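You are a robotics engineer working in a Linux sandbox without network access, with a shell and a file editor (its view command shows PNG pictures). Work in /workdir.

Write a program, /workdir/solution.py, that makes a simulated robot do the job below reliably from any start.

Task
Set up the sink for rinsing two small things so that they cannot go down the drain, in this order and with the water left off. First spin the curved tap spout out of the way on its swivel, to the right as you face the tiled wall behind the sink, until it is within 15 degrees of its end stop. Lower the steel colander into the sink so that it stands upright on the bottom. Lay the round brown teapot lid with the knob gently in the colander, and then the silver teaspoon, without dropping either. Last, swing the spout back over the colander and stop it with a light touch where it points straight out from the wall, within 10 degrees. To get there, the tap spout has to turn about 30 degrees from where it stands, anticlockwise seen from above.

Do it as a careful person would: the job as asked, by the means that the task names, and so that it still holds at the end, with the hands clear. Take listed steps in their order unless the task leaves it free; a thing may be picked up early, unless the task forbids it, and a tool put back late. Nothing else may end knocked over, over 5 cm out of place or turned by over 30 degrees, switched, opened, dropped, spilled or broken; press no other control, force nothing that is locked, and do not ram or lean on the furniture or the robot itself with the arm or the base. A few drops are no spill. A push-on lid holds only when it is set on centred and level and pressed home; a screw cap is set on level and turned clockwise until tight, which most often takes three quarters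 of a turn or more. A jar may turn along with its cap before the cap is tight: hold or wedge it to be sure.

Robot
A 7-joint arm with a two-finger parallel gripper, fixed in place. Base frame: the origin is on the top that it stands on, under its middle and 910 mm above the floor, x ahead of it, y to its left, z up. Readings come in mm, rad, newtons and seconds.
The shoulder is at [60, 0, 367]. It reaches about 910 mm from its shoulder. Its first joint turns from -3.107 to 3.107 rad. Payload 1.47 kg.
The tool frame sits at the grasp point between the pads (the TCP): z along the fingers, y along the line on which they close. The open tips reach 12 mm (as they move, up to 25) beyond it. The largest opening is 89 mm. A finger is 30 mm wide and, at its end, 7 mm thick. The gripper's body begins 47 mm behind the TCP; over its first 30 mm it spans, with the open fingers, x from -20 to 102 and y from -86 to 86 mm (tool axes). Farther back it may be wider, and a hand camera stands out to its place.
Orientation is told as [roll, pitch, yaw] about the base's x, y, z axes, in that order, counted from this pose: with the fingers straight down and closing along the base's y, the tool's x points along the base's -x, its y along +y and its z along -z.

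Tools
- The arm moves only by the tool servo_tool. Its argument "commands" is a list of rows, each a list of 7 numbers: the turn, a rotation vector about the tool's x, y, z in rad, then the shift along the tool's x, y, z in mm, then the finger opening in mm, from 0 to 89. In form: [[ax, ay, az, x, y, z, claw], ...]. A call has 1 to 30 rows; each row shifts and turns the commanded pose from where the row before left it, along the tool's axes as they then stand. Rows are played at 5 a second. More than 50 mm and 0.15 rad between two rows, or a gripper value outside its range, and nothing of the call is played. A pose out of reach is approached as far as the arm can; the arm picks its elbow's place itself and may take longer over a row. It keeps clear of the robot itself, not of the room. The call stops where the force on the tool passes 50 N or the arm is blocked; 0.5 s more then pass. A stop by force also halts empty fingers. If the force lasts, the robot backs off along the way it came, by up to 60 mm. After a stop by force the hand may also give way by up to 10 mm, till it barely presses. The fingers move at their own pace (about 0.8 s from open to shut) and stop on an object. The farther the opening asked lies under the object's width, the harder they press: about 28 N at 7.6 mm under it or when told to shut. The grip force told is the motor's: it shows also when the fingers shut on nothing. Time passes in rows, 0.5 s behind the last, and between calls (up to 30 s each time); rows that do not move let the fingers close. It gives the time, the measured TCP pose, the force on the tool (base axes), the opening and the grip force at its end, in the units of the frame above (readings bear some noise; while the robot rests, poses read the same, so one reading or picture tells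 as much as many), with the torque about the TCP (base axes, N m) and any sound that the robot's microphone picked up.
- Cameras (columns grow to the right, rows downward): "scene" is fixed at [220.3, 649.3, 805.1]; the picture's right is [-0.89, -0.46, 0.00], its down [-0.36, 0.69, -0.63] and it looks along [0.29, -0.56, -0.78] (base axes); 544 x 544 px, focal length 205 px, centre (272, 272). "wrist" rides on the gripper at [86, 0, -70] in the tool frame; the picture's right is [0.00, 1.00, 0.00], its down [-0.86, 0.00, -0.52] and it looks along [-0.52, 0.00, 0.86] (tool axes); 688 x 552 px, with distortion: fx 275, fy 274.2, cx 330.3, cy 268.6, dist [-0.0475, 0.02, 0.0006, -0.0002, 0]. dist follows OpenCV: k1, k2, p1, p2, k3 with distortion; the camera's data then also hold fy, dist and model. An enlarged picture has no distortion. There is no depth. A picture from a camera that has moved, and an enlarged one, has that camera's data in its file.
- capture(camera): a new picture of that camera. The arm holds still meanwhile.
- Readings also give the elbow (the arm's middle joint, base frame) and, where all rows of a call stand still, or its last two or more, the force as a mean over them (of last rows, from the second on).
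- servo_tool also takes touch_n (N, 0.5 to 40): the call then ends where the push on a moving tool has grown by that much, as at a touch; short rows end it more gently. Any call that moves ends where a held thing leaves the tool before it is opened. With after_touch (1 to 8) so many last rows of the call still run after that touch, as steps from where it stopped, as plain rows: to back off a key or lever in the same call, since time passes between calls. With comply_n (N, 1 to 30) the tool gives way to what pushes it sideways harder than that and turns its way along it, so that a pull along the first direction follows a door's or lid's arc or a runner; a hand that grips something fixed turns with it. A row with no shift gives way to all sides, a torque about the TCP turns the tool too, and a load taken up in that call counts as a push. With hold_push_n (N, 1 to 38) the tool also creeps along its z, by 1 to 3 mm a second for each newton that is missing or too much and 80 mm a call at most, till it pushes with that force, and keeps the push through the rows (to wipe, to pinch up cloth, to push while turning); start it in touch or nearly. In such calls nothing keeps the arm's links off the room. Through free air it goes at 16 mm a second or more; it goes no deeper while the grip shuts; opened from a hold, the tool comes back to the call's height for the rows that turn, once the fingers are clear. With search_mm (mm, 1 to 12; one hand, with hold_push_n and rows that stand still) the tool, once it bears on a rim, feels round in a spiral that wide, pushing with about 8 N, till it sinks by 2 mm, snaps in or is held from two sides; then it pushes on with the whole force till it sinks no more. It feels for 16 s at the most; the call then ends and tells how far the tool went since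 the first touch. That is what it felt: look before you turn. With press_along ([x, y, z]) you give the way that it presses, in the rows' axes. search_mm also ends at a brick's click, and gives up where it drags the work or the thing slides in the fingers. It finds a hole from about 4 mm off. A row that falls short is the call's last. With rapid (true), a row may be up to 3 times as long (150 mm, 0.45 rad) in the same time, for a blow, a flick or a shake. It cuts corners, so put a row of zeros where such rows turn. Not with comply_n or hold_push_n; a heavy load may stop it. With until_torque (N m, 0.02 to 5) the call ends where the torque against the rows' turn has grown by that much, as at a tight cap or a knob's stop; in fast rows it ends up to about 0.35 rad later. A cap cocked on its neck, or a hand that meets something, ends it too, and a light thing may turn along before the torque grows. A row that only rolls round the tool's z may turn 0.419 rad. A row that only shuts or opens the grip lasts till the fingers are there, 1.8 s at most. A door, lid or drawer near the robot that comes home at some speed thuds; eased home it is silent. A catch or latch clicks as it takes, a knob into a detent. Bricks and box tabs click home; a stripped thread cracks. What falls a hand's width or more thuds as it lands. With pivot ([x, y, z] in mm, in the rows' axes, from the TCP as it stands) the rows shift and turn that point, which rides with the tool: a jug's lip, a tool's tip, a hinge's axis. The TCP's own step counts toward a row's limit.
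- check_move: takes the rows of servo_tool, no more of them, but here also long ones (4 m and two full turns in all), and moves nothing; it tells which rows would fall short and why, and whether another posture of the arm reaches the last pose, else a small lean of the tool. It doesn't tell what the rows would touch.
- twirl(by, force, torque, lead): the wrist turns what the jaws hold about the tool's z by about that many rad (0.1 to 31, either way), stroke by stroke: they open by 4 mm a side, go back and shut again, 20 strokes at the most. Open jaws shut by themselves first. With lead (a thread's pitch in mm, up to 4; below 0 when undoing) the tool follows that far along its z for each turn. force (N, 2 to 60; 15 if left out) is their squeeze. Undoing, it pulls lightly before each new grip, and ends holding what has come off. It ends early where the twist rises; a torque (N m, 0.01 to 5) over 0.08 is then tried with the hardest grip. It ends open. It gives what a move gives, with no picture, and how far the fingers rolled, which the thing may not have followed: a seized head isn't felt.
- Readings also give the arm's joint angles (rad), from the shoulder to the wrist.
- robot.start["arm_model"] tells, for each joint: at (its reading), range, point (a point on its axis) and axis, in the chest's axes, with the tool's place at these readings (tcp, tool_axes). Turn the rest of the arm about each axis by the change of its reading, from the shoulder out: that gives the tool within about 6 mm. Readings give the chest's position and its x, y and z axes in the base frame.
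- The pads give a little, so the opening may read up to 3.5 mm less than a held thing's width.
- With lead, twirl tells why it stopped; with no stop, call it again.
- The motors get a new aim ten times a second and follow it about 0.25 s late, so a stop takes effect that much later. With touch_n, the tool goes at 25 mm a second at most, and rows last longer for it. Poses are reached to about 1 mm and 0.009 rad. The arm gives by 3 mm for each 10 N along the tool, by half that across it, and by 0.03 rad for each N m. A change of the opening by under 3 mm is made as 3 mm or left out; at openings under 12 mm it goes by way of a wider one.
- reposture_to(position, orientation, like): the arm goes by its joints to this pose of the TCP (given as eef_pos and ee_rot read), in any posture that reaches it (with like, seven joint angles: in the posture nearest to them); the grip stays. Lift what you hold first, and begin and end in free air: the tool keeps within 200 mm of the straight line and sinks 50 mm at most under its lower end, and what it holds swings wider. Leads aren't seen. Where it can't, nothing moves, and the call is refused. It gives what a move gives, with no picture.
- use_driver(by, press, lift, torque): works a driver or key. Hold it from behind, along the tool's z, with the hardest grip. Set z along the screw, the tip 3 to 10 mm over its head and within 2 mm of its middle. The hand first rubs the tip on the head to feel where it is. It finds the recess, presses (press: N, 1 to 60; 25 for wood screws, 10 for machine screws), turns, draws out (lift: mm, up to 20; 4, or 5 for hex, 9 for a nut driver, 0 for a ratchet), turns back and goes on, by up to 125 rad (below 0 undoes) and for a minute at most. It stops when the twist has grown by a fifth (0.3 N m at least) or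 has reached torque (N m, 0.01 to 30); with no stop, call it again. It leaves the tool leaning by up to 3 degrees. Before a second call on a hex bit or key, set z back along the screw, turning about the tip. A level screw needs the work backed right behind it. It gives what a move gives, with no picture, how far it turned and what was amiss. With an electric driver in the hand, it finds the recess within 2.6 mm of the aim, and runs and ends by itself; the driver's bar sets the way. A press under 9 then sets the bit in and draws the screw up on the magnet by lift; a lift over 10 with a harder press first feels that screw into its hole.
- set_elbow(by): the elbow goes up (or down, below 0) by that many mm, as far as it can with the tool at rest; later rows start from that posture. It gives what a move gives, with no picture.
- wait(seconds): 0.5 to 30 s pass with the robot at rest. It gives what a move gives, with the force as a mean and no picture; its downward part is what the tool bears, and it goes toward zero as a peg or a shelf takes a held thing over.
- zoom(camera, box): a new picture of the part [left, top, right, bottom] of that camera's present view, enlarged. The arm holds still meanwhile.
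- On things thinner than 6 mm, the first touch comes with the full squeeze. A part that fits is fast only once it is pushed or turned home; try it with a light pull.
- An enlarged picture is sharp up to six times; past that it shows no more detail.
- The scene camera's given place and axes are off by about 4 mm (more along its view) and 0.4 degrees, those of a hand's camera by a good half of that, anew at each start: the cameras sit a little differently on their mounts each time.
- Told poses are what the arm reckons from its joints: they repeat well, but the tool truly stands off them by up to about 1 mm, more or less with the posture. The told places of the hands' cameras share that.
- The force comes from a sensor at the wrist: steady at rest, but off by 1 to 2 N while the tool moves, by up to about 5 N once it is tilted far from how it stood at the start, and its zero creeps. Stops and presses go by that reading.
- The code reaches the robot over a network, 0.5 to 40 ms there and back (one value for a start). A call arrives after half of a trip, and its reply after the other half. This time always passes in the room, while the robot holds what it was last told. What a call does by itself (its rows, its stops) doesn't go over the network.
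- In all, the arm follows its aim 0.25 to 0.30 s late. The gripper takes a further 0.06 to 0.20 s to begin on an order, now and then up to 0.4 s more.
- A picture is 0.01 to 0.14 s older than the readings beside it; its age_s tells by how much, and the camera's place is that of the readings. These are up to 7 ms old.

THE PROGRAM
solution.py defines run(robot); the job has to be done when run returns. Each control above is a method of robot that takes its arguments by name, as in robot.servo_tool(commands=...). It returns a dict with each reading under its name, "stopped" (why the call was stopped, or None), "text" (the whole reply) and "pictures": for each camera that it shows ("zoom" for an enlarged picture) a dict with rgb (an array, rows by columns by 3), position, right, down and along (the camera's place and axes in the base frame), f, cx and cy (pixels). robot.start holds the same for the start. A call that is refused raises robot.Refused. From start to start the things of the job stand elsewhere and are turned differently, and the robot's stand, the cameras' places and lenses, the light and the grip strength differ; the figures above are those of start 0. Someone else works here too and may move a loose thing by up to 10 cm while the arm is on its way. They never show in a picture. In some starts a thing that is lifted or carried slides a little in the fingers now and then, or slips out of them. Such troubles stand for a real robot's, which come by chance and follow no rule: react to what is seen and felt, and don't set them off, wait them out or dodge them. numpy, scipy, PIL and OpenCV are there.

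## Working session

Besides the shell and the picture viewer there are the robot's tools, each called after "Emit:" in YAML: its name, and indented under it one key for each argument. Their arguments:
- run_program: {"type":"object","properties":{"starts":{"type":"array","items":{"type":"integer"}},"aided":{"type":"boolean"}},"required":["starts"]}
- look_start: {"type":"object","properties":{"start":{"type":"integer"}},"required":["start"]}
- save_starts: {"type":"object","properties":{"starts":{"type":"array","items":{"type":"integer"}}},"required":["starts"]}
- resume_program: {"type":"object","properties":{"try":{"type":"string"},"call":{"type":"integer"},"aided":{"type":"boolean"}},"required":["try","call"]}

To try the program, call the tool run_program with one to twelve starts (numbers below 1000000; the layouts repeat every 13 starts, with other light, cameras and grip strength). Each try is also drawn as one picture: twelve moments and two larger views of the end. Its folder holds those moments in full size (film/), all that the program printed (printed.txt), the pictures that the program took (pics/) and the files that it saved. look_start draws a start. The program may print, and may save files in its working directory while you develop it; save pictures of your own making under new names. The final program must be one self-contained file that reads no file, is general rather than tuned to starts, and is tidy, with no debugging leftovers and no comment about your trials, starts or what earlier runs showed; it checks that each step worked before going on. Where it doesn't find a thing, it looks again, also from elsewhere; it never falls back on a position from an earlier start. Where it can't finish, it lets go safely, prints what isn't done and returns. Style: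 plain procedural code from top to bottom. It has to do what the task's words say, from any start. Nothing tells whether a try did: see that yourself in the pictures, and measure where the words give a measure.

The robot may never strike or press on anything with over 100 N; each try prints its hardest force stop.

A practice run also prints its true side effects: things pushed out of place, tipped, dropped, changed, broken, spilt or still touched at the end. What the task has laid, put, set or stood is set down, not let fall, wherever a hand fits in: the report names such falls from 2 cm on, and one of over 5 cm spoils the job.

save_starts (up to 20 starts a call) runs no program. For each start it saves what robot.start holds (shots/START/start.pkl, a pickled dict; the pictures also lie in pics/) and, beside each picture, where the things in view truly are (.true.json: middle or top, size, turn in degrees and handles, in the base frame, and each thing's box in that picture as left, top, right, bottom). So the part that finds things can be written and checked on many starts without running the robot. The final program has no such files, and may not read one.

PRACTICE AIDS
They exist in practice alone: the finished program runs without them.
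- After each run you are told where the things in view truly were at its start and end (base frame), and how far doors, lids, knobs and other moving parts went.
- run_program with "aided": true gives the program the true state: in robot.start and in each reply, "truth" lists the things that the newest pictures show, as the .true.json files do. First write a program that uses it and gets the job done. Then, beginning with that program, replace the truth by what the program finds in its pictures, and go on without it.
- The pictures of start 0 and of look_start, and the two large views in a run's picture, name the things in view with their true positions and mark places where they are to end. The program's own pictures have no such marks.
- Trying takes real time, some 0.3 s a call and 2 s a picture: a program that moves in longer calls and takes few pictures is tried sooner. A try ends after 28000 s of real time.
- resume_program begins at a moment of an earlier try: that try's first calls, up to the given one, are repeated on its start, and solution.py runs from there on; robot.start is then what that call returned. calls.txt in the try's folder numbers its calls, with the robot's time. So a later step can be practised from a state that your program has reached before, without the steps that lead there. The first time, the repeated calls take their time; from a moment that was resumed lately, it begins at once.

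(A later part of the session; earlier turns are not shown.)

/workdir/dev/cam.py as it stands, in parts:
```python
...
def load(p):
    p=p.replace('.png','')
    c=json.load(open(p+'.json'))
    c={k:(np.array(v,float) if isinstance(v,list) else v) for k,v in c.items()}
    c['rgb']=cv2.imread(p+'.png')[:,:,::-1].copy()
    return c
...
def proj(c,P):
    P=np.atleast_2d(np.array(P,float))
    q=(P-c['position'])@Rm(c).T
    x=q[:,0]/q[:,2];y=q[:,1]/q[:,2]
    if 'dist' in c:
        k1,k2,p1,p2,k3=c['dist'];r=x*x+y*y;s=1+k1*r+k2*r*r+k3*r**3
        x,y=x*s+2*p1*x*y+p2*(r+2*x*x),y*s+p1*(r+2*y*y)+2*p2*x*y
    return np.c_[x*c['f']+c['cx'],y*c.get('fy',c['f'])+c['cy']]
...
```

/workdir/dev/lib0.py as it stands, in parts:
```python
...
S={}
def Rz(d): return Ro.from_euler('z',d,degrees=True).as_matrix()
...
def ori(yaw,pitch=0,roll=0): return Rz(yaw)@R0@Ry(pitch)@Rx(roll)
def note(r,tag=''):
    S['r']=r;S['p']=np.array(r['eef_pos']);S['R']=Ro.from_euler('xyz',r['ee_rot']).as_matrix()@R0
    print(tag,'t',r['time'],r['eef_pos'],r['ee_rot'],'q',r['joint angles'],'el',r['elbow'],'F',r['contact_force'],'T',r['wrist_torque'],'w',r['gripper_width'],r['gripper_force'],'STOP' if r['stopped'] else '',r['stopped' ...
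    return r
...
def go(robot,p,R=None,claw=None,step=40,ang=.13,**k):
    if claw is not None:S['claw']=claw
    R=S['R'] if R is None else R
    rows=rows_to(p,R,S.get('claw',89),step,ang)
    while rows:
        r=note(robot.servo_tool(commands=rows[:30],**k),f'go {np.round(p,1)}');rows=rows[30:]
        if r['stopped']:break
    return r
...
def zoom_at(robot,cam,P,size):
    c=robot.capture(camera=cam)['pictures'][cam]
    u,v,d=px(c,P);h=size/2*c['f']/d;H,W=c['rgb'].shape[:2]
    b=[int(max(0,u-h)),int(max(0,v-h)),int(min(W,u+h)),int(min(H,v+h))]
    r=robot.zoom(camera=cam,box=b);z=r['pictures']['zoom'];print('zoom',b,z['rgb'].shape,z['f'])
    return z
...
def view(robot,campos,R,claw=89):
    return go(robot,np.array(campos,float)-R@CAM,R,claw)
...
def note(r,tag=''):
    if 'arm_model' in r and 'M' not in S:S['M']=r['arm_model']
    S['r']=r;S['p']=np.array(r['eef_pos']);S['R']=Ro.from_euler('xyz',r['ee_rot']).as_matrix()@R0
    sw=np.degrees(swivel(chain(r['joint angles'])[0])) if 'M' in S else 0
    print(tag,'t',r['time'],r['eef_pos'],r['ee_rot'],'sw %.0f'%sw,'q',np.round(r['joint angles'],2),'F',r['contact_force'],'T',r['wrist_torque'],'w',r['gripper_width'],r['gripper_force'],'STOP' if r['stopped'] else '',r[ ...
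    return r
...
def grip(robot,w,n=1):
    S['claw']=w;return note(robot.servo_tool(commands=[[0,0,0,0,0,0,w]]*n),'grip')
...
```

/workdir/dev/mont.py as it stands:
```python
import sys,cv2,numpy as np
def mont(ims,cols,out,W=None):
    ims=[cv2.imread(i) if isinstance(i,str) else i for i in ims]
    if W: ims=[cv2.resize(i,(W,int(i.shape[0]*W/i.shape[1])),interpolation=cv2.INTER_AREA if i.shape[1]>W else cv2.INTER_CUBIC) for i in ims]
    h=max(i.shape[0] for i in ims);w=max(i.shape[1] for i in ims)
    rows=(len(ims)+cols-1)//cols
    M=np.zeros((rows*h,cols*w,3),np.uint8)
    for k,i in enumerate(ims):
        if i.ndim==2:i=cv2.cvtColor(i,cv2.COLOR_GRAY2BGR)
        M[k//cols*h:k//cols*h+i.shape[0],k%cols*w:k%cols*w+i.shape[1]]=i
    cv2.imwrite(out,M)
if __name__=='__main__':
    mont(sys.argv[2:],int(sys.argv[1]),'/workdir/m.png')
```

View /workdir/m.png

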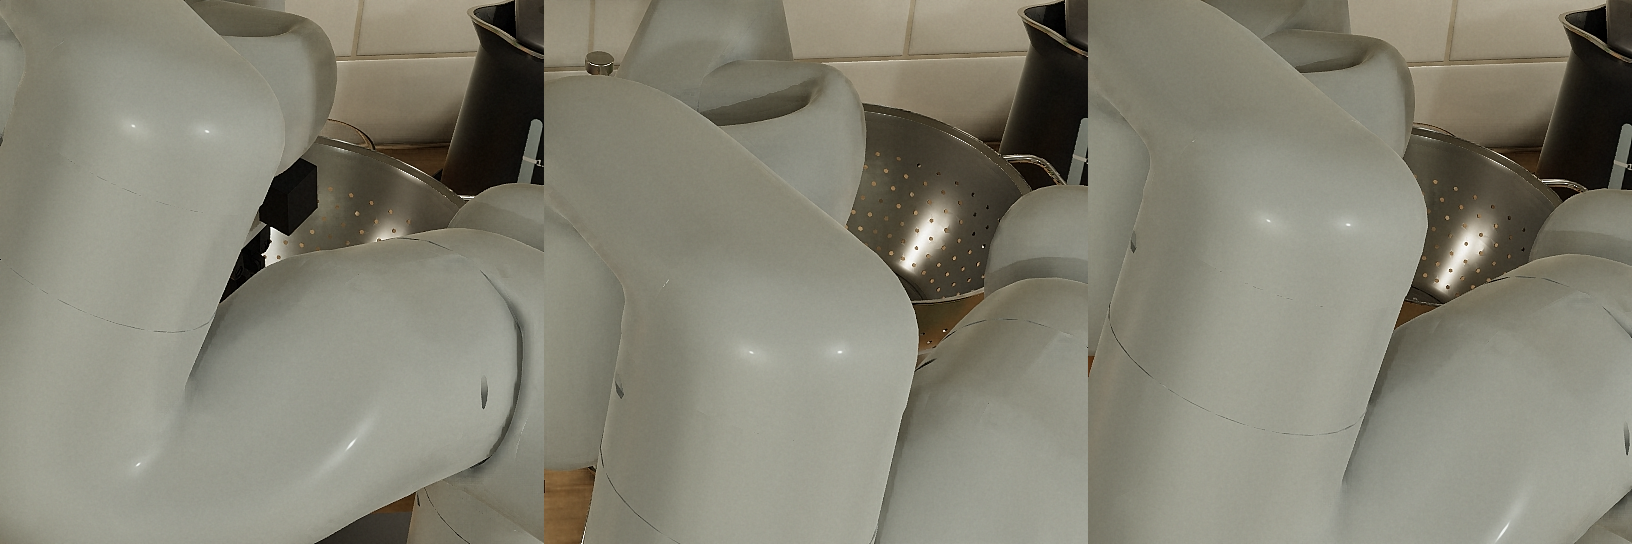

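```bash
cd /workdir/dev; cat >> cam.py <<'E'
def plane_view(c,o,u,v,ur,vr,s=3,g=20):
    us=np.arange(ur[0],ur[1],1/s);vs=np.arange(vr[1],vr[0],-1/s);U,V=np.meshgrid(us,vs)
    X=np.array(o)+U.reshape(-1,1)*np.array(u)+V.reshape(-1,1)*np.array(v)
    uv=proj(c,X).astype(np.float32)
    im=cv2.remap(c['rgb'],uv[:,0].reshape(U.shape),uv[:,1].reshape(U.shape),cv2.INTER_CUBIC)[:,:,::-1].copy()
    if not g:return im
    for x in range(int(np.ceil(ur[0]/g))*g,ur[1],g):
        k=int((x-ur[0])*s);cv2.line(im,(k,0),(k,9999),(0,255,255),1);cv2.putText(im,str(x),(k+2,12),0,.4,(0,0,255))
    for x in range(int(np.ceil(vr[0]/g))*g,vr[1],g):
        k=int((vr[1]-x)*s);cv2.line(im,(0,k),(9999,k),(0,255,255),1);cv2.putText(im,str(x),(2,k-2),0,.4,(0,0,255))
    return im
E
cd ..; cat dev/lib0.py > solution.py;  cat >> solution.py <<'E'
def obj(robot,n):
    t=robot.capture(camera='wrist')['truth']
    o=[o for o in t if o['name']==n][0];print('   TRUE',n,o['centre'],o['yaw'],o['tilt'],o['foot_top_z'],o['handles']);return np.array(o['centre'],float)
def run(robot):
    note(robot.start);S['claw']=40
    c=np.array([20,-360,0.]);u=Rz(45)@[1,0,0]
    R=ori(135,0,-20);p=np.r_[c[:2],117]+111*u
    go(robot,[250,-250,230],ori(128,0,-10))
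    go(robot,p-60*R[:,2],R,claw=40)
    go(robot,p,touch_n=5)
    grip(robot,0);c=obj(robot,'colander')
    go(robot,p+[0,0,60],step=15);obj(robot,'colander')
    go(robot,p+[380,0,60],step=25)
    go(robot,p+[453,-45,40],step=25);obj(robot,'colander')
    go(robot,p+[453,-45,-90],step=15);obj(robot,'colander')
    go(robot,p+[453,-45,-128],touch_n=3);obj(robot,'colander')
    q=S['p'].copy()
    for d in ([25,0,0],[-25,0,0]):
        go(robot,q+d,touch_n=2,step=3);obj(robot,'colander');go(robot,q)
    go(robot,q-[0,0,25],touch_n=4,step=3);obj(robot,'colander')
    note(robot.wait(seconds=.5))
    grip(robot,26);obj(robot,'colander')
    go(robot,S['p']-70*R[:,2],step=10);obj(robot,'colander')
    go(robot,[470,-330,200],ori(120,31),claw=89);obj(robot,'colander')
    view(robot,[250,-380,300],ori(110,31));obj(robot,'teapot lid')
    view(robot,[400,-378,130],ori(60,60))
    zoom_at(robot,'wrist',[228,-378,20],110)
    view(robot,[400,-280,130],ori(60,60))
    zoom_at(robot,'wrist',[249,-231,5],170)
E
```

```text
(no output)
```

Emit:
resume_program:
  try: "007_start3"
  call: 34
  aided: true

```text
start 3: the program ran to its end; ended at 72 s after 37 calls; force stops 0; side effects: none; picture: runs/009_start3/film.png
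truly, at the start (base frame, mm): tap spout middle [464.0, -558.0, 161.0], turned to 25.0 degrees (shut 8.0, open 60.0); colander middle [20.0, -360.0, 63.0], turned -180.0 degrees; sink top [473.0, -405.0, -138.0], turned -180.0 degrees; teapot lid middle [228.0, -378.0, 20.0], turned -1.0 degrees; teaspoon middle [249.0, -231.0, 7.0], turned -109.0 degrees; soap pump middle [192.0, -571.0, 146.0], slid to -0.0 (shut 0.0, open 14.0); dish brush middle [-10.0, -185.0, 20.0], turned -174.0 degrees; dish soap middle [95.0, -575.0, 113.0], turned -172.0 degrees; spray cap middle [331.0, -594.0, 100.0], turned 180.0 degrees; soap dispenser middle [192.0, -588.0, 62.0], turned -180.0 degrees
truly, at the end (base frame, mm): tap spout middle [447.0, -573.0, 161.0], turned to 57.3 degrees (shut 8.0, open 60.0); colander middle [473.0, -404.0, -75.0], turned 179.0 degrees; teapot lid middle [228.0, -378.0, 20.0], turned -1.0 degrees; teaspoon middle [249.0, -231.0, 7.0], turned -109.0 degrees; red moose mug middle [313.0, -591.0, 35.0], turned -180.0 degrees; cold tap handle middle [424.0, -597.0, 56.0], turned to -0.0 degrees (shut 0.0, open 75.0); small pump spray middle [331.0, -594.0, 52.0], turned 180.0 degrees; spray cap middle [331.0, -594.0, 100.0], turned 180.0 degrees; hot tap handle middle [540.0, -596.0, 56.0], turned to 0.0 degrees (shut 0.0, open 75.0); soap dispenser middle [192.0, -588.0, 62.0], turned -180.0 degrees; soap pump middle [192.0, -571.0, 146.0], slid to -0.0 (shut 0.0, open 14.0); cutlery cup middle [706.0, -515.0, 89.0], turned -180.0 degrees; dish soap middle [95.0, -575.0, 113.0], turned -172.0 degrees; dish rack middle [802.0, -383.0, 49.0], turned -180.0 degrees; ribbed drying mat middle [809.0, -408.0, 3.0], turned -178.0 degrees
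truly, parts that move: tap spout turns from 8 (shut) to 60 (open) degrees: 25 at the start, 25 to 57.3 on the way, 57.3 at the end; soap pump slides from 0 (shut) to 14 (open) mm: -0 at the start, -0 to -0 on the way, -0 at the end; cold tap handle turns from 0 (shut) to 75 (open) degrees: -0 at the start, -0 to -0 on the way, -0 at the end; hot tap handle turns from 0 (shut) to 75 (open) degrees: 0 at the start, 0 to 0 on the way, 0 at the end; top drawer slides from 0 (shut) to 595 (open) mm: 0 at the start, 0 to 0 on the way, 0 at the end; kettle lid turns from 0 (shut) to 82 (open) degrees: -0 at the start, -0 to -0 on the way, -0 at the end; kettle switch turns from 0 (shut) to 14 (open) degrees: 0 at the start, 0 to 0 on the way, 0 at the end
   TRUE colander [460.0, -402.0, -64.0] 178.0 0 [-127.0, 0.0] [[313.0, -398.0, -5.0], [608.0, -406.0, -5.0]]
go [ 551.8 -325.9  -10.5] t 59.4 [550.8, -327.1, -11.3] [0.354, -0.009, 2.353] sw 80 q [ 0.33  1.66 -1.26  1.4   1.24  1.18 -0.18] F [-0.3, -0.5, -3.7] T [0.32, -0.31, 0.0] w 8.2 27.6  
go [ 551.8 -325.9  -35.5] t 61.1 [552.4, -326.3, -20.7] [0.358, -0.009, 2.355] sw 80 q [ 0.32  1.67 -1.25  1.38  1.23  1.16 -0.16] F [0.1, -0.7, -2.5] T [0.22, -0.15, 0.03] w 8.2 27.8 STOP stopped in row 6: the force on the tool changed by as much as was asked; the commanded pose now lies on the row's line, as far along as the tool got
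   TRUE colander [471.0, -403.0, -74.0] 178.0 1 [-139.0, -9.0] [[324.0, -398.0, -14.0], [619.0, -407.0, -16.0]]
 t 62.2 [552.6, -326.1, -20.7] [0.358, -0.009, 2.356] sw 79 q [ 0.32  1.67 -1.25  1.38  1.23  1.16 -0.16] F [-0.1, -0.9, -2.4] T [0.22, -0.16, 0.04] w 8.2 27.4  
grip t 63.3 [550.5, -329.0, -20.4] [0.351, -0.002, 2.351] sw 79 q [ 0.32  1.66 -1.25  1.4   1.24  1.15 -0.17] F [-2.7, -3.5, 0.2] T [0.12, -0.06, -0.01] w 25.5 0.0  
   TRUE colander [473.0, -404.0, -75.0] 179.0 1 [-140.0, -9.0] [[327.0, -402.0, -14.0], [621.0, -407.0, -19.0]]
go [ 567.4 -312.1   45.4] t 65.2 [569.4, -310.0, 44.7] [0.353, -0.002, 2.354] sw 79 q [ 0.38  1.57 -1.32  1.43  1.18  1.25 -0.16] F [-0.2, 0.0, -0.1] T [-0.01, -0.01, 0.0] w 26.5 0.0  
   TRUE colander [473.0, -404.0, -75.0] 179.0 1 [-140.0, -9.0] [[327.0, -402.0, -14.0], [621.0, -407.0, -19.0]]
go [ 470 -330  200] t 67.0 [470.0, -329.4, 200.6] [0.0, 0.538, 2.098] sw 74 q [ 0.82  1.3  -1.51  2.29  1.67  0.87 -0.52] F [-0.1, 0.0, -0.2] T [0.0, -0.02, 0.01] w 88.7 0.0  
   TRUE colander [473.0, -404.0, -75.0] 179.0 1 [-140.0, -9.0] [[327.0, -402.0, -14.0], [621.0, -407.0, -19.0]]
go [ 237.1 -344.6  195.7] t 68.7 [237.3, -344.8, 195.7] [-0.004, 0.543, 1.922] sw 71 q [ 0.84  1.24 -1.65  2.79  1.83  0.91 -0.92] F [0.0, 0.4, -0.1] T [-0.05, 0.02, -0.01] w 88.7 0.1  
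   TRUE teapot lid [228.0, -378.0, 20.0] -1.0 0 [0.0, 40.0] [[228.0, -378.0, 36.0]]
go [ 391.2 -393.3   20.5] t 70.9 [390.0, -394.3, 19.7] [0.019, 1.051, 1.056] sw 91 q [ 0.66  1.85 -1.13  1.9   0.88  0.7   1.41] F [-0.1, 0.5, -0.4] T [-0.05, 0.01, 0.05] w 88.7 0.0  
zoom [515, 115, 688, 334] (548, 688, 3) 666.4
go [ 391.2 -295.3   20.5] t 72.2 [390.9, -295.1, 19.8] [-0.002, 1.042, 1.044] sw 85 q [ 0.92  1.73 -1.05  2.06  0.8   0.77  1.56] F [-0.2, 0.3, 0.5] T [0.03, -0.04, 0.04] w 88.7 0.1  
zoom [486, 148, 688, 522] (548, 688, 3) 390.5
```

```bash
cd /workdir; cat > dev/p.sh <<'E'
cat ${1:-$(ls -d /workdir/runs/* | tail -1)}/printed.txt | grep -v -e chest -e 'joints allow' -e '^$' -e ^zoom | sed 's/ q \[[^]]*\]//; s/the force on the tool.*//' | cut -c1-200
E
sh dev/p.sh | head -30; ls runs/009*/pics/*.png
```

```text
 t 36.2 [448.7, -250.3, 229.6] [0.002, 0.525, 2.007] sw 89 F [0.1, 0.1, -0.1] T [-0.02, 0.0, -0.02] w 32.0 0.1  
go [ 250 -250  230] t 37.7 [250.1, -250.2, 229.7] [0.169, 0.007, 2.239] sw 78 F [-0.1, -0.2, -0.3] T [0.03, 0.02, -0.02] w 40.1 0.1  
go [ 113.  -267.   173.4] t 39.3 [112.5, -267.3, 173.9] [0.354, -0.009, 2.355] sw 78 F [-0.3, 0.0, 0.1] T [0.01, -0.03, 0.01] w 40.5 0.0  
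go [  98.5 -281.5  117. ] t 42.2 [99.3, -280.5, 117.1] [0.352, -0.007, 2.354] sw 75 F [0.2, 0.1, 0.0] T [-0.01, 0.04, 0.0] w 40.1 0.1  
grip t 43.5 [99.5, -280.6, 117.1] [0.349, -0.009, 2.358] sw 75 F [0.3, -0.9, 0.1] T [0.12, 0.0, 0.07] w 8.2 28.1  
   TRUE colander [19.0, -358.0, 63.0] 179.0 0 [0.0, 126.0] [[-128.0, -355.0, 121.0], [166.0, -361.0, 121.0]]
go [  98.5 -281.5  177. ] t 44.9 [97.9, -280.9, 177.1] [0.341, -0.007, 2.354] sw 76 F [0.5, -0.2, -3.4] T [0.3, -0.22, -0.01] w 8.2 27.9  
   TRUE colander [18.0, -358.0, 122.0] 178.0 1 [58.0, 186.0] [[-130.0, -354.0, 179.0], [164.0, -362.0, 182.0]]
go [ 478.5 -281.5  177. ] t 48.8 [478.3, -282.0, 173.3] [0.347, -0.002, 2.355] sw 81 F [-0.2, 0.0, -3.6] T [0.28, -0.31, 0.01] w 8.2 27.9  
go [ 551.5 -326.5  157. ] t 50.2 [551.5, -326.5, 156.8] [0.353, -0.009, 2.354] sw 81 F [0.1, 0.2, -3.5] T [0.26, -0.26, 0.01] w 8.2 28.2  
   TRUE colander [471.0, -404.0, 103.0] 178.0 0 [40.0, 167.0] [[323.0, -399.0, 162.0], [618.0, -407.0, 162.0]]
go [ 551.5 -326.5   27. ] t 52.6 [552.0, -326.4, 26.9] [0.354, -0.008, 2.355] sw 81 F [-0.1, 0.0, -3.5] T [0.28, -0.29, 0.0] w 8.2 28.0  
   TRUE colander [471.0, -403.0, -27.0] 178.0 1 [-90.0, 37.0] [[324.0, -399.0, 32.0], [618.0, -407.0, 32.0]]
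go [ 551.5 -326.5  -11. ] t 54.6 [551.8, -325.9, -10.5] [0.353, -0.009, 2.355] sw 80 F [0.2, -0.2, -3.5] T [0.32, -0.27, -0.01] w 8.2 27.5  
   TRUE colander [471.0, -403.0, -65.0] 178.0 0 [-128.0, -1.0] [[324.0, -398.0, -6.0], [618.0, -407.0, -6.0]]
go [ 576.8 -325.9  -10.5] t 56.1 [559.8, -326.8, -10.6] [0.351, -0.005, 2.353] sw 81 F [-1.1, 0.4, -2.9] T [0.22, -0.43, -0.03] w 8.2 28.0 STOP stopped in row 5: 
   TRUE colander [479.0, -404.0, -65.0] 178.0 1 [-129.0, -1.0] [[332.0, -399.0, -7.0], [626.0, -408.0, -6.0]]
go [ 551.8 -325.9  -10.5] t 56.9 [551.4, -324.8, -10.6] [0.353, -0.009, 2.354] sw 80 F [0.3, 0.1, -3.3] T [0.29, -0.26, -0.01] w 8.2 28.2  
go [ 526.8 -325.9  -10.5] t 58.6 [541.3, -325.4, -9.7] [0.353, -0.009, 2.354] sw 80 F [0.7, 0.0, -3.7] T [0.28, -0.24, 0.02] w 8.2 28.3 STOP stopped in row 6: 
   TRUE colander [460.0, -402.0, -64.0] 178.0 0 [-127.0, 0.0] [[313.0, -398.0, -5.0], [608.0, -406.0, -5.0]]
go [ 551.8 -325.9  -10.5] t 59.4 [550.8, -327.1, -11.3] [0.354, -0.009, 2.353] sw 80 F [-0.3, -0.5, -3.7] T [0.32, -0.31, 0.0] w 8.2 27.6  
go [ 551.8 -325.9  -35.5] t 61.1 [552.4, -326.3, -20.7] [0.358, -0.009, 2.355] sw 80 F [0.1, -0.7, -2.5] T [0.22, -0.15, 0.03] w 8.2 27.8 STOP stopped in row 6: 
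   TRUE colander [471.0, -403.0, -74.0] 178.0 1 [-139.0, -9.0] [[324.0, -398.0, -14.0], [619.0, -407.0, -16.0]]
 t 62.2 [552.6, -326.1, -20.7] [0.358, -0.009, 2.356] sw 79 F [-0.1, -0.9, -2.4] T [0.22, -0.16, 0.04] w 8.2 27.4  
grip t 63.3 [550.5, -329.0, -20.4] [0.351, -0.002, 2.351] sw 79 F [-2.7, -3.5, 0.2] T [0.12, -0.06, -0.01] w 25.5 0.0  
   TRUE colander [473.0, -404.0, -75.0] 179.0 1 [-140.0, -9.0] [[327.0, -402.0, -14.0], [621.0, -407.0, -19.0]]
go [ 567.4 -312.1   45.4] t 65.2 [569.4, -310.0, 44.7] [0.353, -0.002, 2.354] sw 79 F [-0.2, 0.0, -0.1] T [-0.01, -0.01, 0.0] w 26.5 0.0  
   TRUE colander [473.0, -404.0, -75.0] 179.0 1 [-140.0, -9.0] [[327.0, -402.0, -14.0], [621.0, -407.0, -19.0]]
go [ 470 -330  200] t 67.0 [470.0, -329.4, 200.6] [0.0, 0.538, 2.098] sw 74 F [-0.1, 0.0, -0.2] T [0.0, -0.02, 0.01] w 88.7 0.0  
   TRUE colander [473.0, -404.0, -75.0] 179.0 1 [-140.0, -9.0] [[327.0, -402.0, -14.0], [621.0, -407.0, -19.0]]
runs/009_start3/pics/047_wrist.png
runs/009_start3/pics/050_wrist.png
runs/009_start3/pics/054_wrist.png
runs/009_start3/pics/056_wrist.png
runs/009_start3/pics/058_wrist.png
runs/009_start3/pics/061_wrist.png
runs/009_start3/pics/064_wrist.png
runs/009_start3/pics/068_wrist.png
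runs/009_start3/pics/071_wrist.png
runs/009_start3/pics/073_wrist.png
runs/009_start3/pics/076_wrist.png
runs/009_start3/pics/078_wrist.png
runs/009_start3/pics/080_wrist.png
runs/009_start3/pics/081_zoom.png
runs/009_start3/pics/084_wrist.png
runs/009_start3/pics/085_zoom.png
```

```bash
cd /workdir/dev; python3 -c "
from cam import *
from mont import mont
P='../runs/009_start3/pics/'
ims=[P+n+'_wrist.png' for n in ['054','058','076','078']]
for n,o,ur,vr,s in (('081_zoom',[228,-378,0],(-55,55),(-15,60),6),('085_zoom',[249,-231,0],(-85,85),(-30,50),4)):
    c=load(P+n);d=np.array(o)-c['position'];d[2]=0;print(np.linalg.norm(d),c['position']);d/=np.linalg.norm(d)
    u=[d[1],-d[0],0] if s==6 else [np.cos(np.radians(-109)),np.sin(np.radians(-109)),0]
    ims.append(plane_view(c,o,u,[0,0,1],ur,vr,s,10))
mont(ims,3,'../m.png')
"
```

```text
172.80567120323337 [ 400.8 -379.4  128.8]
159.06539535675253 [ 400.2 -280.4  129.5]
```

View /workdir/m.png

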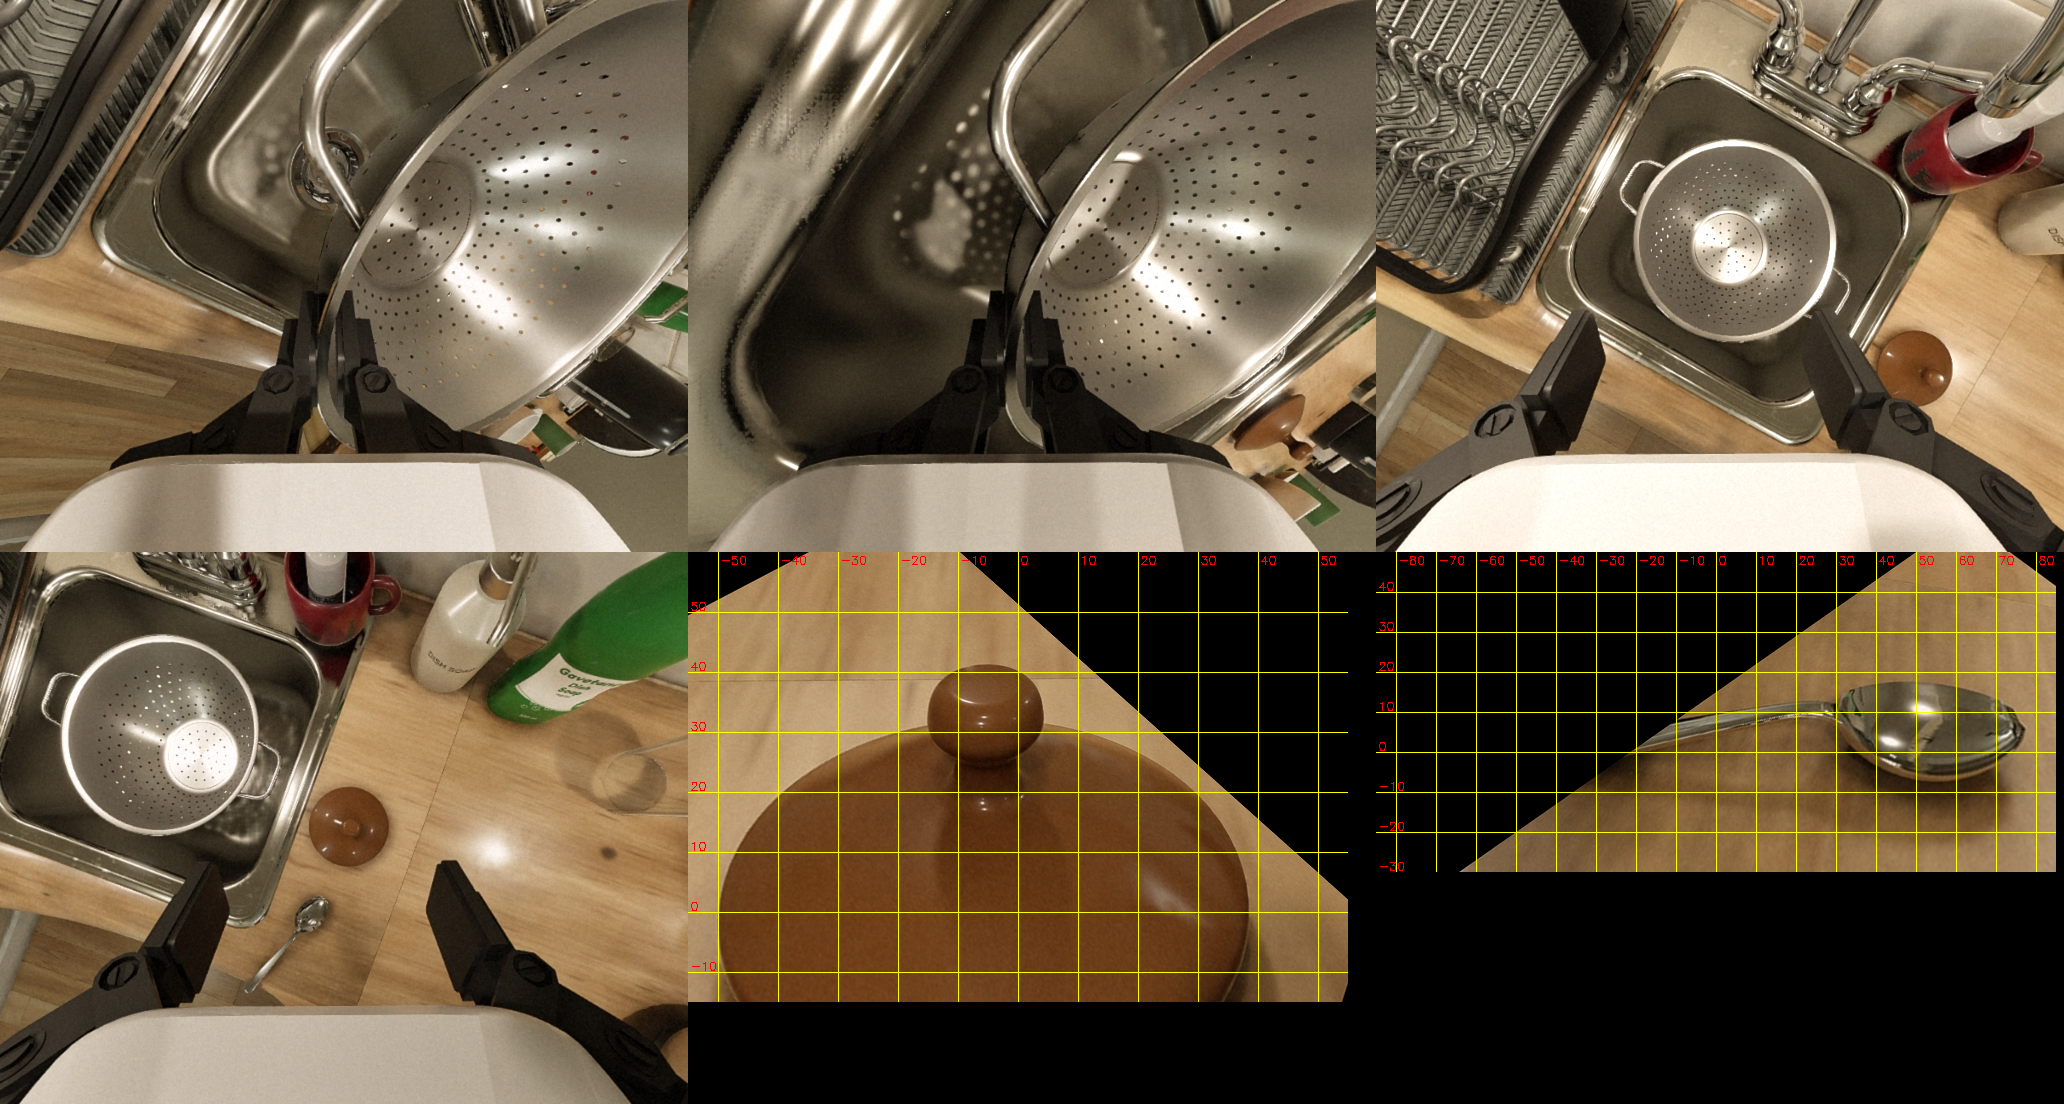

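```bash
cd /workdir; cat dev/lib0.py > solution.py;  cat >> solution.py <<'E'
def obj(robot,*ns):
    t=robot.capture(camera='wrist')['truth']
    for o in t:
        if o['name'] in ns:print('   TRUE',o['name'],o['centre'],o['yaw'],o['tilt'],o['foot_top_z'])
def run(robot):
    note(robot.start);S['claw']=40
    for k in range(4):note(robot.servo_tool(commands=[[0,.001,0,.2,0,0,40]]*4),'small')
    for k in range(2):note(robot.servo_tool(commands=[[0,0,0,0,0,0,40]]*4),'zero')
    note(robot.servo_tool(commands=[[0,-.016,0,-3.2,0,0,40]]),'back')
    R=ori(0)
    go(robot,[228,-378,110],R,claw=40);obj(robot,'teapot lid')
    go(robot,[228,-378,75]);go(robot,[228,-378,40],touch_n=2,step=3);obj(robot,'teapot lid')
    go(robot,S['p']+[0,0,3]);grip(robot,0);obj(robot,'teapot lid')
    go(robot,S['p']+[0,0,25],step=10);note(robot.wait(seconds=.5));obj(robot,'teapot lid')
    go(robot,[473,-390,80],ori(-20),step=25);go(robot,[487,-410,-35]);obj(robot,'teapot lid')
    go(robot,[487,-410,-80],touch_n=2,step=3);obj(robot,'teapot lid','colander')
    grip(robot,34);obj(robot,'teapot lid','colander')
    go(robot,[487,-410,80]);obj(robot,'teapot lid','colander')
    R=ori(71);x=R[:,0];p=np.array([249,-231,0])-8*x
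    go(robot,p+[0,0,80],R,claw=22);obj(robot,'teaspoon')
    go(robot,p+[0,0,40]);go(robot,p+[0,0,15],touch_n=2,step=3);obj(robot,'teaspoon')
    go(robot,S['p']+[0,0,2]);grip(robot,0);obj(robot,'teaspoon')
    go(robot,S['p']+[0,0,25],step=10);note(robot.wait(seconds=.5));obj(robot,'teaspoon')
    R=ori(70,20);x=ori(70)[:,0];y=ori(70)[:,1]
    p=np.array([473,-404,0])+42*y+24*x
    go(robot,[400,-330,70],step=25);go(robot,p+[0,0,60],R,step=25);go(robot,p+[0,0,-40]);obj(robot,'teaspoon')
    go(robot,p+[0,0,-100],touch_n=2,step=3);obj(robot,'teaspoon','teapot lid','colander')
    grip(robot,16);obj(robot,'teaspoon','teapot lid','colander')
    go(robot,S['p']+[0,0,100],step=15);obj(robot,'teaspoon','teapot lid','colander')
    view(robot,[473,-404,220],ori(100,25));obj(robot,'teaspoon','teapot lid','colander')
E
```

```text
(no output)
```

Emit:
resume_program:
  try: "009_start3"
  call: 65
  aided: true

```text
start 3: the program ran to its end; ended at 122 s after 50 calls; force stops 0; side effects: none; picture: runs/010_start3/film.png
truly, at the start (base frame, mm): tap spout middle [464.0, -558.0, 161.0], turned to 25.0 degrees (shut 8.0, open 60.0); colander middle [20.0, -360.0, 63.0], turned -180.0 degrees; sink top [473.0, -405.0, -138.0], turned -180.0 degrees; teapot lid middle [228.0, -378.0, 20.0], turned -1.0 degrees; teaspoon middle [249.0, -231.0, 7.0], turned -109.0 degrees; soap pump middle [192.0, -571.0, 146.0], slid to -0.0 (shut 0.0, open 14.0); dish brush middle [-10.0, -185.0, 20.0], turned -174.0 degrees; dish soap middle [95.0, -575.0, 113.0], turned -172.0 degrees; spray cap middle [331.0, -594.0, 100.0], turned 180.0 degrees; soap dispenser middle [192.0, -588.0, 62.0], turned -180.0 degrees
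truly, at the end (base frame, mm): colander middle [470.0, -404.0, -75.0], turned 179.0 degrees; sink top [473.0, -405.0, -138.0], turned -180.0 degrees; teapot lid middle [484.0, -410.0, -95.0], turned -22.0 degrees; teaspoon middle [441.0, -415.0, -96.0], turned -100.0 degrees; cold tap handle middle [424.0, -597.0, 56.0], turned to -0.0 degrees (shut 0.0, open 75.0); hot tap handle middle [540.0, -596.0, 56.0], turned to 0.0 degrees (shut 0.0, open 75.0); small pump spray middle [331.0, -594.0, 52.0], turned 180.0 degrees; cutlery cup middle [706.0, -515.0, 89.0], turned -180.0 degrees; red moose mug middle [313.0, -591.0, 35.0], turned -180.0 degrees; dish rack middle [802.0, -383.0, 49.0], turned -180.0 degrees; soap dispenser middle [192.0, -588.0, 62.0], turned -180.0 degrees; ribbed drying mat middle [809.0, -408.0, 3.0], turned -178.0 degrees; dish soap middle [95.0, -575.0, 113.0], turned -172.0 degrees
truly, parts that move: tap spout turns from 8 (shut) to 60 (open) degrees: 25 at the start, 25 to 57.3 on the way, 57.3 at the end; soap pump slides from 0 (shut) to 14 (open) mm: -0 at the start, -0 to -0 on the way, -0 at the end; cold tap handle turns from 0 (shut) to 75 (open) degrees: -0 at the start, -0 to -0 on the way, -0 at the end; hot tap handle turns from 0 (shut) to 75 (open) degrees: 0 at the start, 0 to 0 on the way, 0 at the end; top drawer slides from 0 (shut) to 595 (open) mm: 0 at the start, 0 to 0 on the way, 0 at the end; kettle lid turns from 0 (shut) to 82 (open) degrees: -0 at the start, -0 to -0 on the way, -0 at the end
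 7.1 27.9  
 t 110.3 [251.4, -222.4, 51.3] [0.005, 0.004, 1.237] sw 55 q [ 0.71  1.01 -1.22  2.69  1.6   0.92  0.02] F [0.1, 0.0, -0.7] T [-0.01, 0.0, -0.01] w 7.1 28.0  
   TRUE teaspoon [249.0, -230.0, 31.0] -109.0 0 [24.0, 39.0]
go [ 400 -330   70] t 112.4 [399.0, -331.1, 69.2] [0.007, 0.004, 1.237] sw 59 q [ 0.37  1.16 -1.21  2.1   1.35  1.06  0.31] F [-0.2, -0.2, -0.7] T [0.02, -0.04, 0.0] w 7.1 28.1  
go [ 425.3 -412.2   60. ] t 113.8 [425.3, -412.1, 60.8] [-0.003, 0.344, 1.22] sw 70 q [ 0.34  1.39 -1.2   1.92  1.35  0.85  0.48] F [-0.3, 0.4, -0.3] T [-0.05, -0.05, 0.02] w 7.1 28.0  
go [ 425.3 -412.2  -40. ] t 114.9 [425.8, -412.0, -39.9] [-0.003, 0.344, 1.22] sw 69 q [ 0.25  1.54 -1.03  1.77  1.47  0.73  0.5 ] F [0.5, 0.6, -0.5] T [-0.04, 0.01, 0.04] w 7.1 27.7  
   TRUE teaspoon [422.0, -425.0, -55.0] -110.0 21 [-88.0, -23.0]
go [ 425.3 -412.2 -100. ] t 117.6 [425.3, -412.6, -65.4] [-0.003, 0.342, 1.22] sw 70 q [ 0.22  1.6  -1.01  1.72  1.51  0.71  0.5 ] F [0.4, 0.6, 0.7] T [-0.01, -0.01, 0.05] w 7.1 27.8 STOP stopped in row 11: the force on the tool changed by as much as was asked; the commanded pose now lies on the row's line, as far along as the tool got
   TRUE colander [470.0, -404.0, -75.0] 179.0 2 [-142.0, -8.0]
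   TRUE teapot lid [484.0, -410.0, -95.0] -22.0 2 [-117.0, -73.0]
   TRUE teaspoon [422.0, -425.0, -78.0] -109.0 28 [-118.0, -39.0]
grip t 118.5 [425.2, -412.6, -65.5] [-0.003, 0.342, 1.22] sw 70 q [ 0.22  1.6  -1.01  1.72  1.51  0.71  0.5 ] F [-0.1, 0.3, 0.0] T [-0.04, -0.04, 0.02] w 16.0 0.0  
   TRUE colander [470.0, -404.0, -75.0] 179.0 2 [-142.0, -8.0]
   TRUE teapot lid [484.0, -410.0, -95.0] -22.0 2 [-117.0, -73.0]
   TRUE teaspoon [429.0, -414.0, -91.0] -104.0 20 [-120.0, -62.0]
go [ 425.2 -412.6   34.5] t 120.5 [424.6, -412.0, 35.1] [-0.003, 0.342, 1.222] sw 69 q [ 0.31  1.42 -1.15  1.89  1.38  0.81  0.48] F [-0.1, 0.1, -0.5] T [-0.04, 0.0, 0.0] w 16.0 0.1  
   TRUE colander [470.0, -404.0, -75.0] 179.0 2 [-142.0, -8.0]
   TRUE teapot lid [484.0, -410.0, -95.0] -22.0 2 [-117.0, -73.0]
   TRUE teaspoon [441.0, -415.0, -96.0] -100.0 14 [-119.0, -74.0]
go [ 464.6 -356.4  120.2] t 122.2 [465.1, -355.9, 120.3] [0.002, 0.44, 1.743] sw 64 q [ 0.59  1.23 -1.24  2.12  1.45  0.68 -0.05] F [-0.2, 0.2, -0.1] T [-0.03, -0.04, 0.02] w 88.4 0.1  
   TRUE colander [470.0, -404.0, -75.0] 179.0 2 [-142.0, -8.0]
   TRUE teapot lid [484.0, -410.0, -95.0] -22.0 2 [-117.0, -73.0]
   TRUE teaspoon [441.0, -415.0, -96.0] -100.0 14 [-119.0, -74.0]
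```

```bash
cd /workdir; sh dev/p.sh ; tail -12 runs/009_start3/calls.txt
```

```text
 t 68.7 [237.0, -344.7, 195.9] [-0.004, 0.542, 1.922] sw 71 F [0.0, 0.4, -0.1] T [-0.05, 0.02, -0.01] w 88.7 0.1  
small t 70.1 [237.5, -344.6, 196.2] [-0.002, 0.541, 1.914] sw 71 F [-0.1, 0.0, -0.2] T [-0.01, -0.01, 0.01] w 39.4 0.0  
small t 71.4 [238.1, -346.1, 196.2] [0.002, 0.55, 1.916] sw 71 F [0.1, 0.2, 0.0] T [-0.01, 0.02, -0.02] w 39.4 0.0  
small t 72.7 [237.8, -346.9, 196.9] [0.002, 0.55, 1.916] sw 71 F [0.1, 0.4, 0.0] T [-0.04, 0.01, -0.03] w 39.4 0.1  
small t 74.0 [238.3, -346.8, 196.8] [-0.002, 0.557, 1.915] sw 71 F [-0.3, 0.3, 0.1] T [-0.04, -0.03, 0.0] w 39.4 0.0  
zero t 75.4 [238.3, -347.0, 197.0] [-0.002, 0.555, 1.915] sw 71 F [0.0, 0.2, 0.0] T [-0.02, 0.0, -0.01] w 39.4 0.1  
zero t 76.7 [238.3, -347.0, 197.0] [-0.002, 0.555, 1.915] sw 71 F [0.0, 0.0, 0.0] T [0.0, 0.0, -0.01] w 39.4 0.2  
back t 77.4 [238.1, -344.2, 195.6] [0.003, 0.545, 1.917] sw 71 F [-0.2, 0.0, 0.0] T [0.0, -0.02, 0.0] w 39.4 0.1  
go [ 228 -378  110] t 81.1 [228.5, -377.9, 109.1] [0.005, -0.002, -0.004] sw 67 F [0.0, 0.0, -0.2] T [-0.01, 0.0, 0.0] w 39.4 0.0  
   TRUE teapot lid [228.0, -378.0, 20.0] -1.0 0 [0.0, 40.0]
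go [ 228 -378   75] t 81.9 [226.1, -378.1, 75.4] [0.005, 0.0, -0.002] sw 66 F [-0.3, -0.1, -0.1] T [0.03, -0.05, 0.0] w 39.4 0.0  
go [ 228 -378   40] t 85.0 [229.6, -378.3, 42.2] [0.005, -0.002, -0.002] sw 66 F [0.0, 0.2, 0.6] T [0.01, 0.02, 0.0] w 39.4 0.2 STOP stopped in row 12: 
   TRUE teapot lid [228.0, -378.0, 20.0] -1.0 0 [0.0, 40.0]
go [ 229.6 -378.3   45.2] t 85.8 [229.7, -378.2, 45.3] [0.004, -0.002, -0.002] sw 66 F [0.0, -0.1, -0.1] T [0.02, -0.01, -0.01] w 39.4 0.1  
grip t 87.1 [229.5, -379.2, 47.9] [0.002, -0.002, -0.002] sw 66 F [-0.1, 0.4, 5.2] T [0.04, -0.01, 0.0] w 19.7 27.6  
   TRUE teapot lid [228.0, -379.0, 20.0] -2.0 0 [0.0, 40.0]
go [ 229.5 -379.2   72.9] t 88.2 [228.7, -377.8, 70.2] [0.005, -0.002, -0.002] sw 66 F [0.3, 0.0, -1.1] T [0.0, 0.03, -0.01] w 19.7 27.7  
 t 89.2 [228.9, -378.1, 70.0] [0.004, -0.002, -0.002] sw 66 F [0.1, -0.1, -0.8] T [0.03, 0.01, -0.01] w 19.7 27.4  
   TRUE teapot lid [227.0, -378.0, 42.0] -2.0 0 [22.0, 62.0]
go [ 473 -390   80] t 91.8 [473.2, -389.6, 79.5] [0.003, 0.002, -0.346] sw 68 F [-0.2, 0.0, -0.6] T [0.0, -0.04, 0.0] w 19.7 27.6  
go [ 487 -410  -35] t 93.0 [486.8, -409.9, -34.0] [0.003, 0.0, -0.343] sw 69 F [0.0, -0.1, -0.9] T [0.02, 0.01, 0.0] w 19.7 28.0  
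   TRUE teapot lid [486.0, -409.0, -62.0] -22.0 0 [-82.0, -42.0]
go [ 487 -410  -80] t 96.2 [486.7, -410.3, -67.6] [0.005, 0.0, -0.343] sw 68 F [-0.2, 0.0, -0.2] T [0.04, -0.04, 0.0] w 19.7 28.4 STOP stopped in row 13: 
   TRUE colander [472.0, -404.0, -75.0] 179.0 1 [-139.0, -11.0]
   TRUE teapot lid [485.0, -409.0, -95.0] -22.0 1 [-116.0, -75.0]
grip t 97.3 [486.6, -410.3, -67.7] [0.005, 0.0, -0.343] sw 68 F [-0.2, -0.3, -0.3] T [0.04, -0.03, 0.0] w 33.7 0.1  
   TRUE colander [473.0, -404.0, -75.0] 179.0 1 [-140.0, -9.0]
   TRUE teapot lid [486.0, -410.0, -96.0] -22.0 1 [-116.0, -75.0]
go [ 487 -410   80] t 98.7 [487.6, -409.4, 79.7] [0.003, -0.002, -0.343] sw 68 F [0.1, -0.2, -0.6] T [0.03, 0.03, 0.0] w 33.7 0.0  
   TRUE colander [473.0, -404.0, -75.0] 179.0 1 [-140.0, -9.0]
   TRUE teapot lid [486.0, -410.0, -96.0] -22.0 1 [-116.0, -75.0]
go [ 251.6 -223.4   80. ] t 101.8 [252.4, -222.4, 81.8] [0.003, 0.004, 1.239] sw 55 F [-0.2, -0.1, -0.2] T [0.04, -0.04, 0.0] w 21.8 0.1  
   TRUE teaspoon [249.0, -231.0, 7.0] -109.0 0 [0.0, 14.0]
go [ 251.6 -223.4   40. ] t 103.5 [252.5, -223.8, 40.0] [0.005, 0.004, 1.237] sw 56 F [0.0, -0.1, -0.1] T [0.02, -0.01, 0.0] w 21.8 0.0  
go [ 251.6 -223.4   15. ] t 105.5 [252.3, -223.8, 25.2] [0.003, 0.004, 1.237] sw 57 F [-0.1, -0.1, 0.4] T [0.02, 0.0, 0.0] w 21.8 0.1 STOP stopped in row 7: 
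   TRUE teaspoon [249.0, -231.0, 7.0] -109.0 0 [0.0, 14.0]
go [ 252.3 -223.8   27.2] t 106.2 [251.0, -223.8, 27.3] [0.005, 0.004, 1.237] sw 56 F [0.1, 0.0, -0.3] T [0.01, 0.02, -0.01] w 21.8 0.0  
grip t 108.1 [250.8, -222.9, 27.1] [0.005, 0.004, 1.237] sw 56 F [0.0, -0.1, -0.2] T [0.01, 0.01, 0.0] w 7.1 27.7  
   TRUE teaspoon [248.0, -230.0, 7.0] -110.0 0 [0.0, 14.0]
go [ 250.8 -222.9   52.1] t 109.3 [251.1, -222.3, 51.5] [0.005, 0.004, 1.237] sw 55 F [0.2, 0.2, -0.6] T [-0.02, 0.02, -0.01] w 7.1 27.9  
 t 110.3 [251.4, -222.4, 51.3] [0.005, 0.004, 1.237] sw 55 F [0.1, 0.0, -0.7] T [-0.01, 0.0, -0.01] w 7.1 28.0  
   TRUE teaspoon [249.0, -230.0, 31.0] -109.0 0 [24.0, 39.0]
go [ 400 -330   70] t 112.4 [399.0, -331.1, 69.2] [0.007, 0.004, 1.237] sw 59 F [-0.2, -0.2, -0.7] T [0.02, -0.04, 0.0] w 7.1 28.1  
go [ 425.3 -412.2   60. ] t 113.8 [425.3, -412.1, 60.8] [-0.003, 0.344, 1.22] sw 70 F [-0.3, 0.4, -0.3] T [-0.05, -0.05, 0.02] w 7.1 28.0  
go [ 425.3 -412.2  -40. ] t 114.9 [425.8, -412.0, -39.9] [-0.003, 0.344, 1.22] sw 69 F [0.5, 0.6, -0.5] T [-0.04, 0.01, 0.04] w 7.1 27.7  
   TRUE teaspoon [422.0, -425.0, -55.0] -110.0 21 [-88.0, -23.0]
go [ 425.3 -412.2 -100. ] t 117.6 [425.3, -412.6, -65.4] [-0.003, 0.342, 1.22] sw 70 F [0.4, 0.6, 0.7] T [-0.01, -0.01, 0.05] w 7.1 27.8 STOP stopped in row 11: 
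   TRUE colander [470.0, -404.0, -75.0] 179.0 2 [-142.0, -8.0]
   TRUE teapot lid [484.0, -410.0, -95.0] -22.0 2 [-117.0, -73.0]
   TRUE teaspoon [422.0, -425.0, -78.0] -109.0 28 [-118.0, -39.0]
grip t 118.5 [425.2, -412.6, -65.5] [-0.003, 0.342, 1.22] sw 70 F [-0.1, 0.3, 0.0] T [-0.04, -0.04, 0.02] w 16.0 0.0  
   TRUE colander [470.0, -404.0, -75.0] 179.0 2 [-142.0, -8.0]
   TRUE teapot lid [484.0, -410.0, -95.0] -22.0 2 [-117.0, -73.0]
   TRUE teaspoon [429.0, -414.0, -91.0] -104.0 20 [-120.0, -62.0]
go [ 425.2 -412.6   34.5] t 120.5 [424.6, -412.0, 35.1] [-0.003, 0.342, 1.222] sw 69 F [-0.1, 0.1, -0.5] T [-0.04, 0.0, 0.0] w 16.0 0.1  
   TRUE colander [470.0, -404.0, -75.0] 179.0 2 [-142.0, -8.0]
   TRUE teapot lid [484.0, -410.0, -95.0] -22.0 2 [-117.0, -73.0]
   TRUE teaspoon [441.0, -415.0, -96.0] -100.0 14 [-119.0, -74.0]
go [ 464.6 -356.4  120.2] t 122.2 [465.1, -355.9, 120.3] [0.002, 0.44, 1.743] sw 64 F [-0.2, 0.2, -0.1] T [-0.03, -0.04, 0.02] w 88.4 0.1  
   TRUE colander [470.0, -404.0, -75.0] 179.0 2 [-142.0, -8.0]
   TRUE teapot lid [484.0, -410.0, -95.0] -22.0 2 [-117.0, -73.0]
   TRUE teaspoon [441.0, -415.0, -96.0] -100.0 14 [-119.0, -74.0]
60 65.2 s servo_tool
61 65.2 s capture
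62 67.0 s servo_tool
63 67.0 s capture
64 68.7 s servo_tool
65 68.7 s capture
66 70.9 s servo_tool
67 70.9 s capture
68 70.9 s zoom
69 72.2 s servo_tool
70 72.2 s capture
71 72.2 s zoom
```

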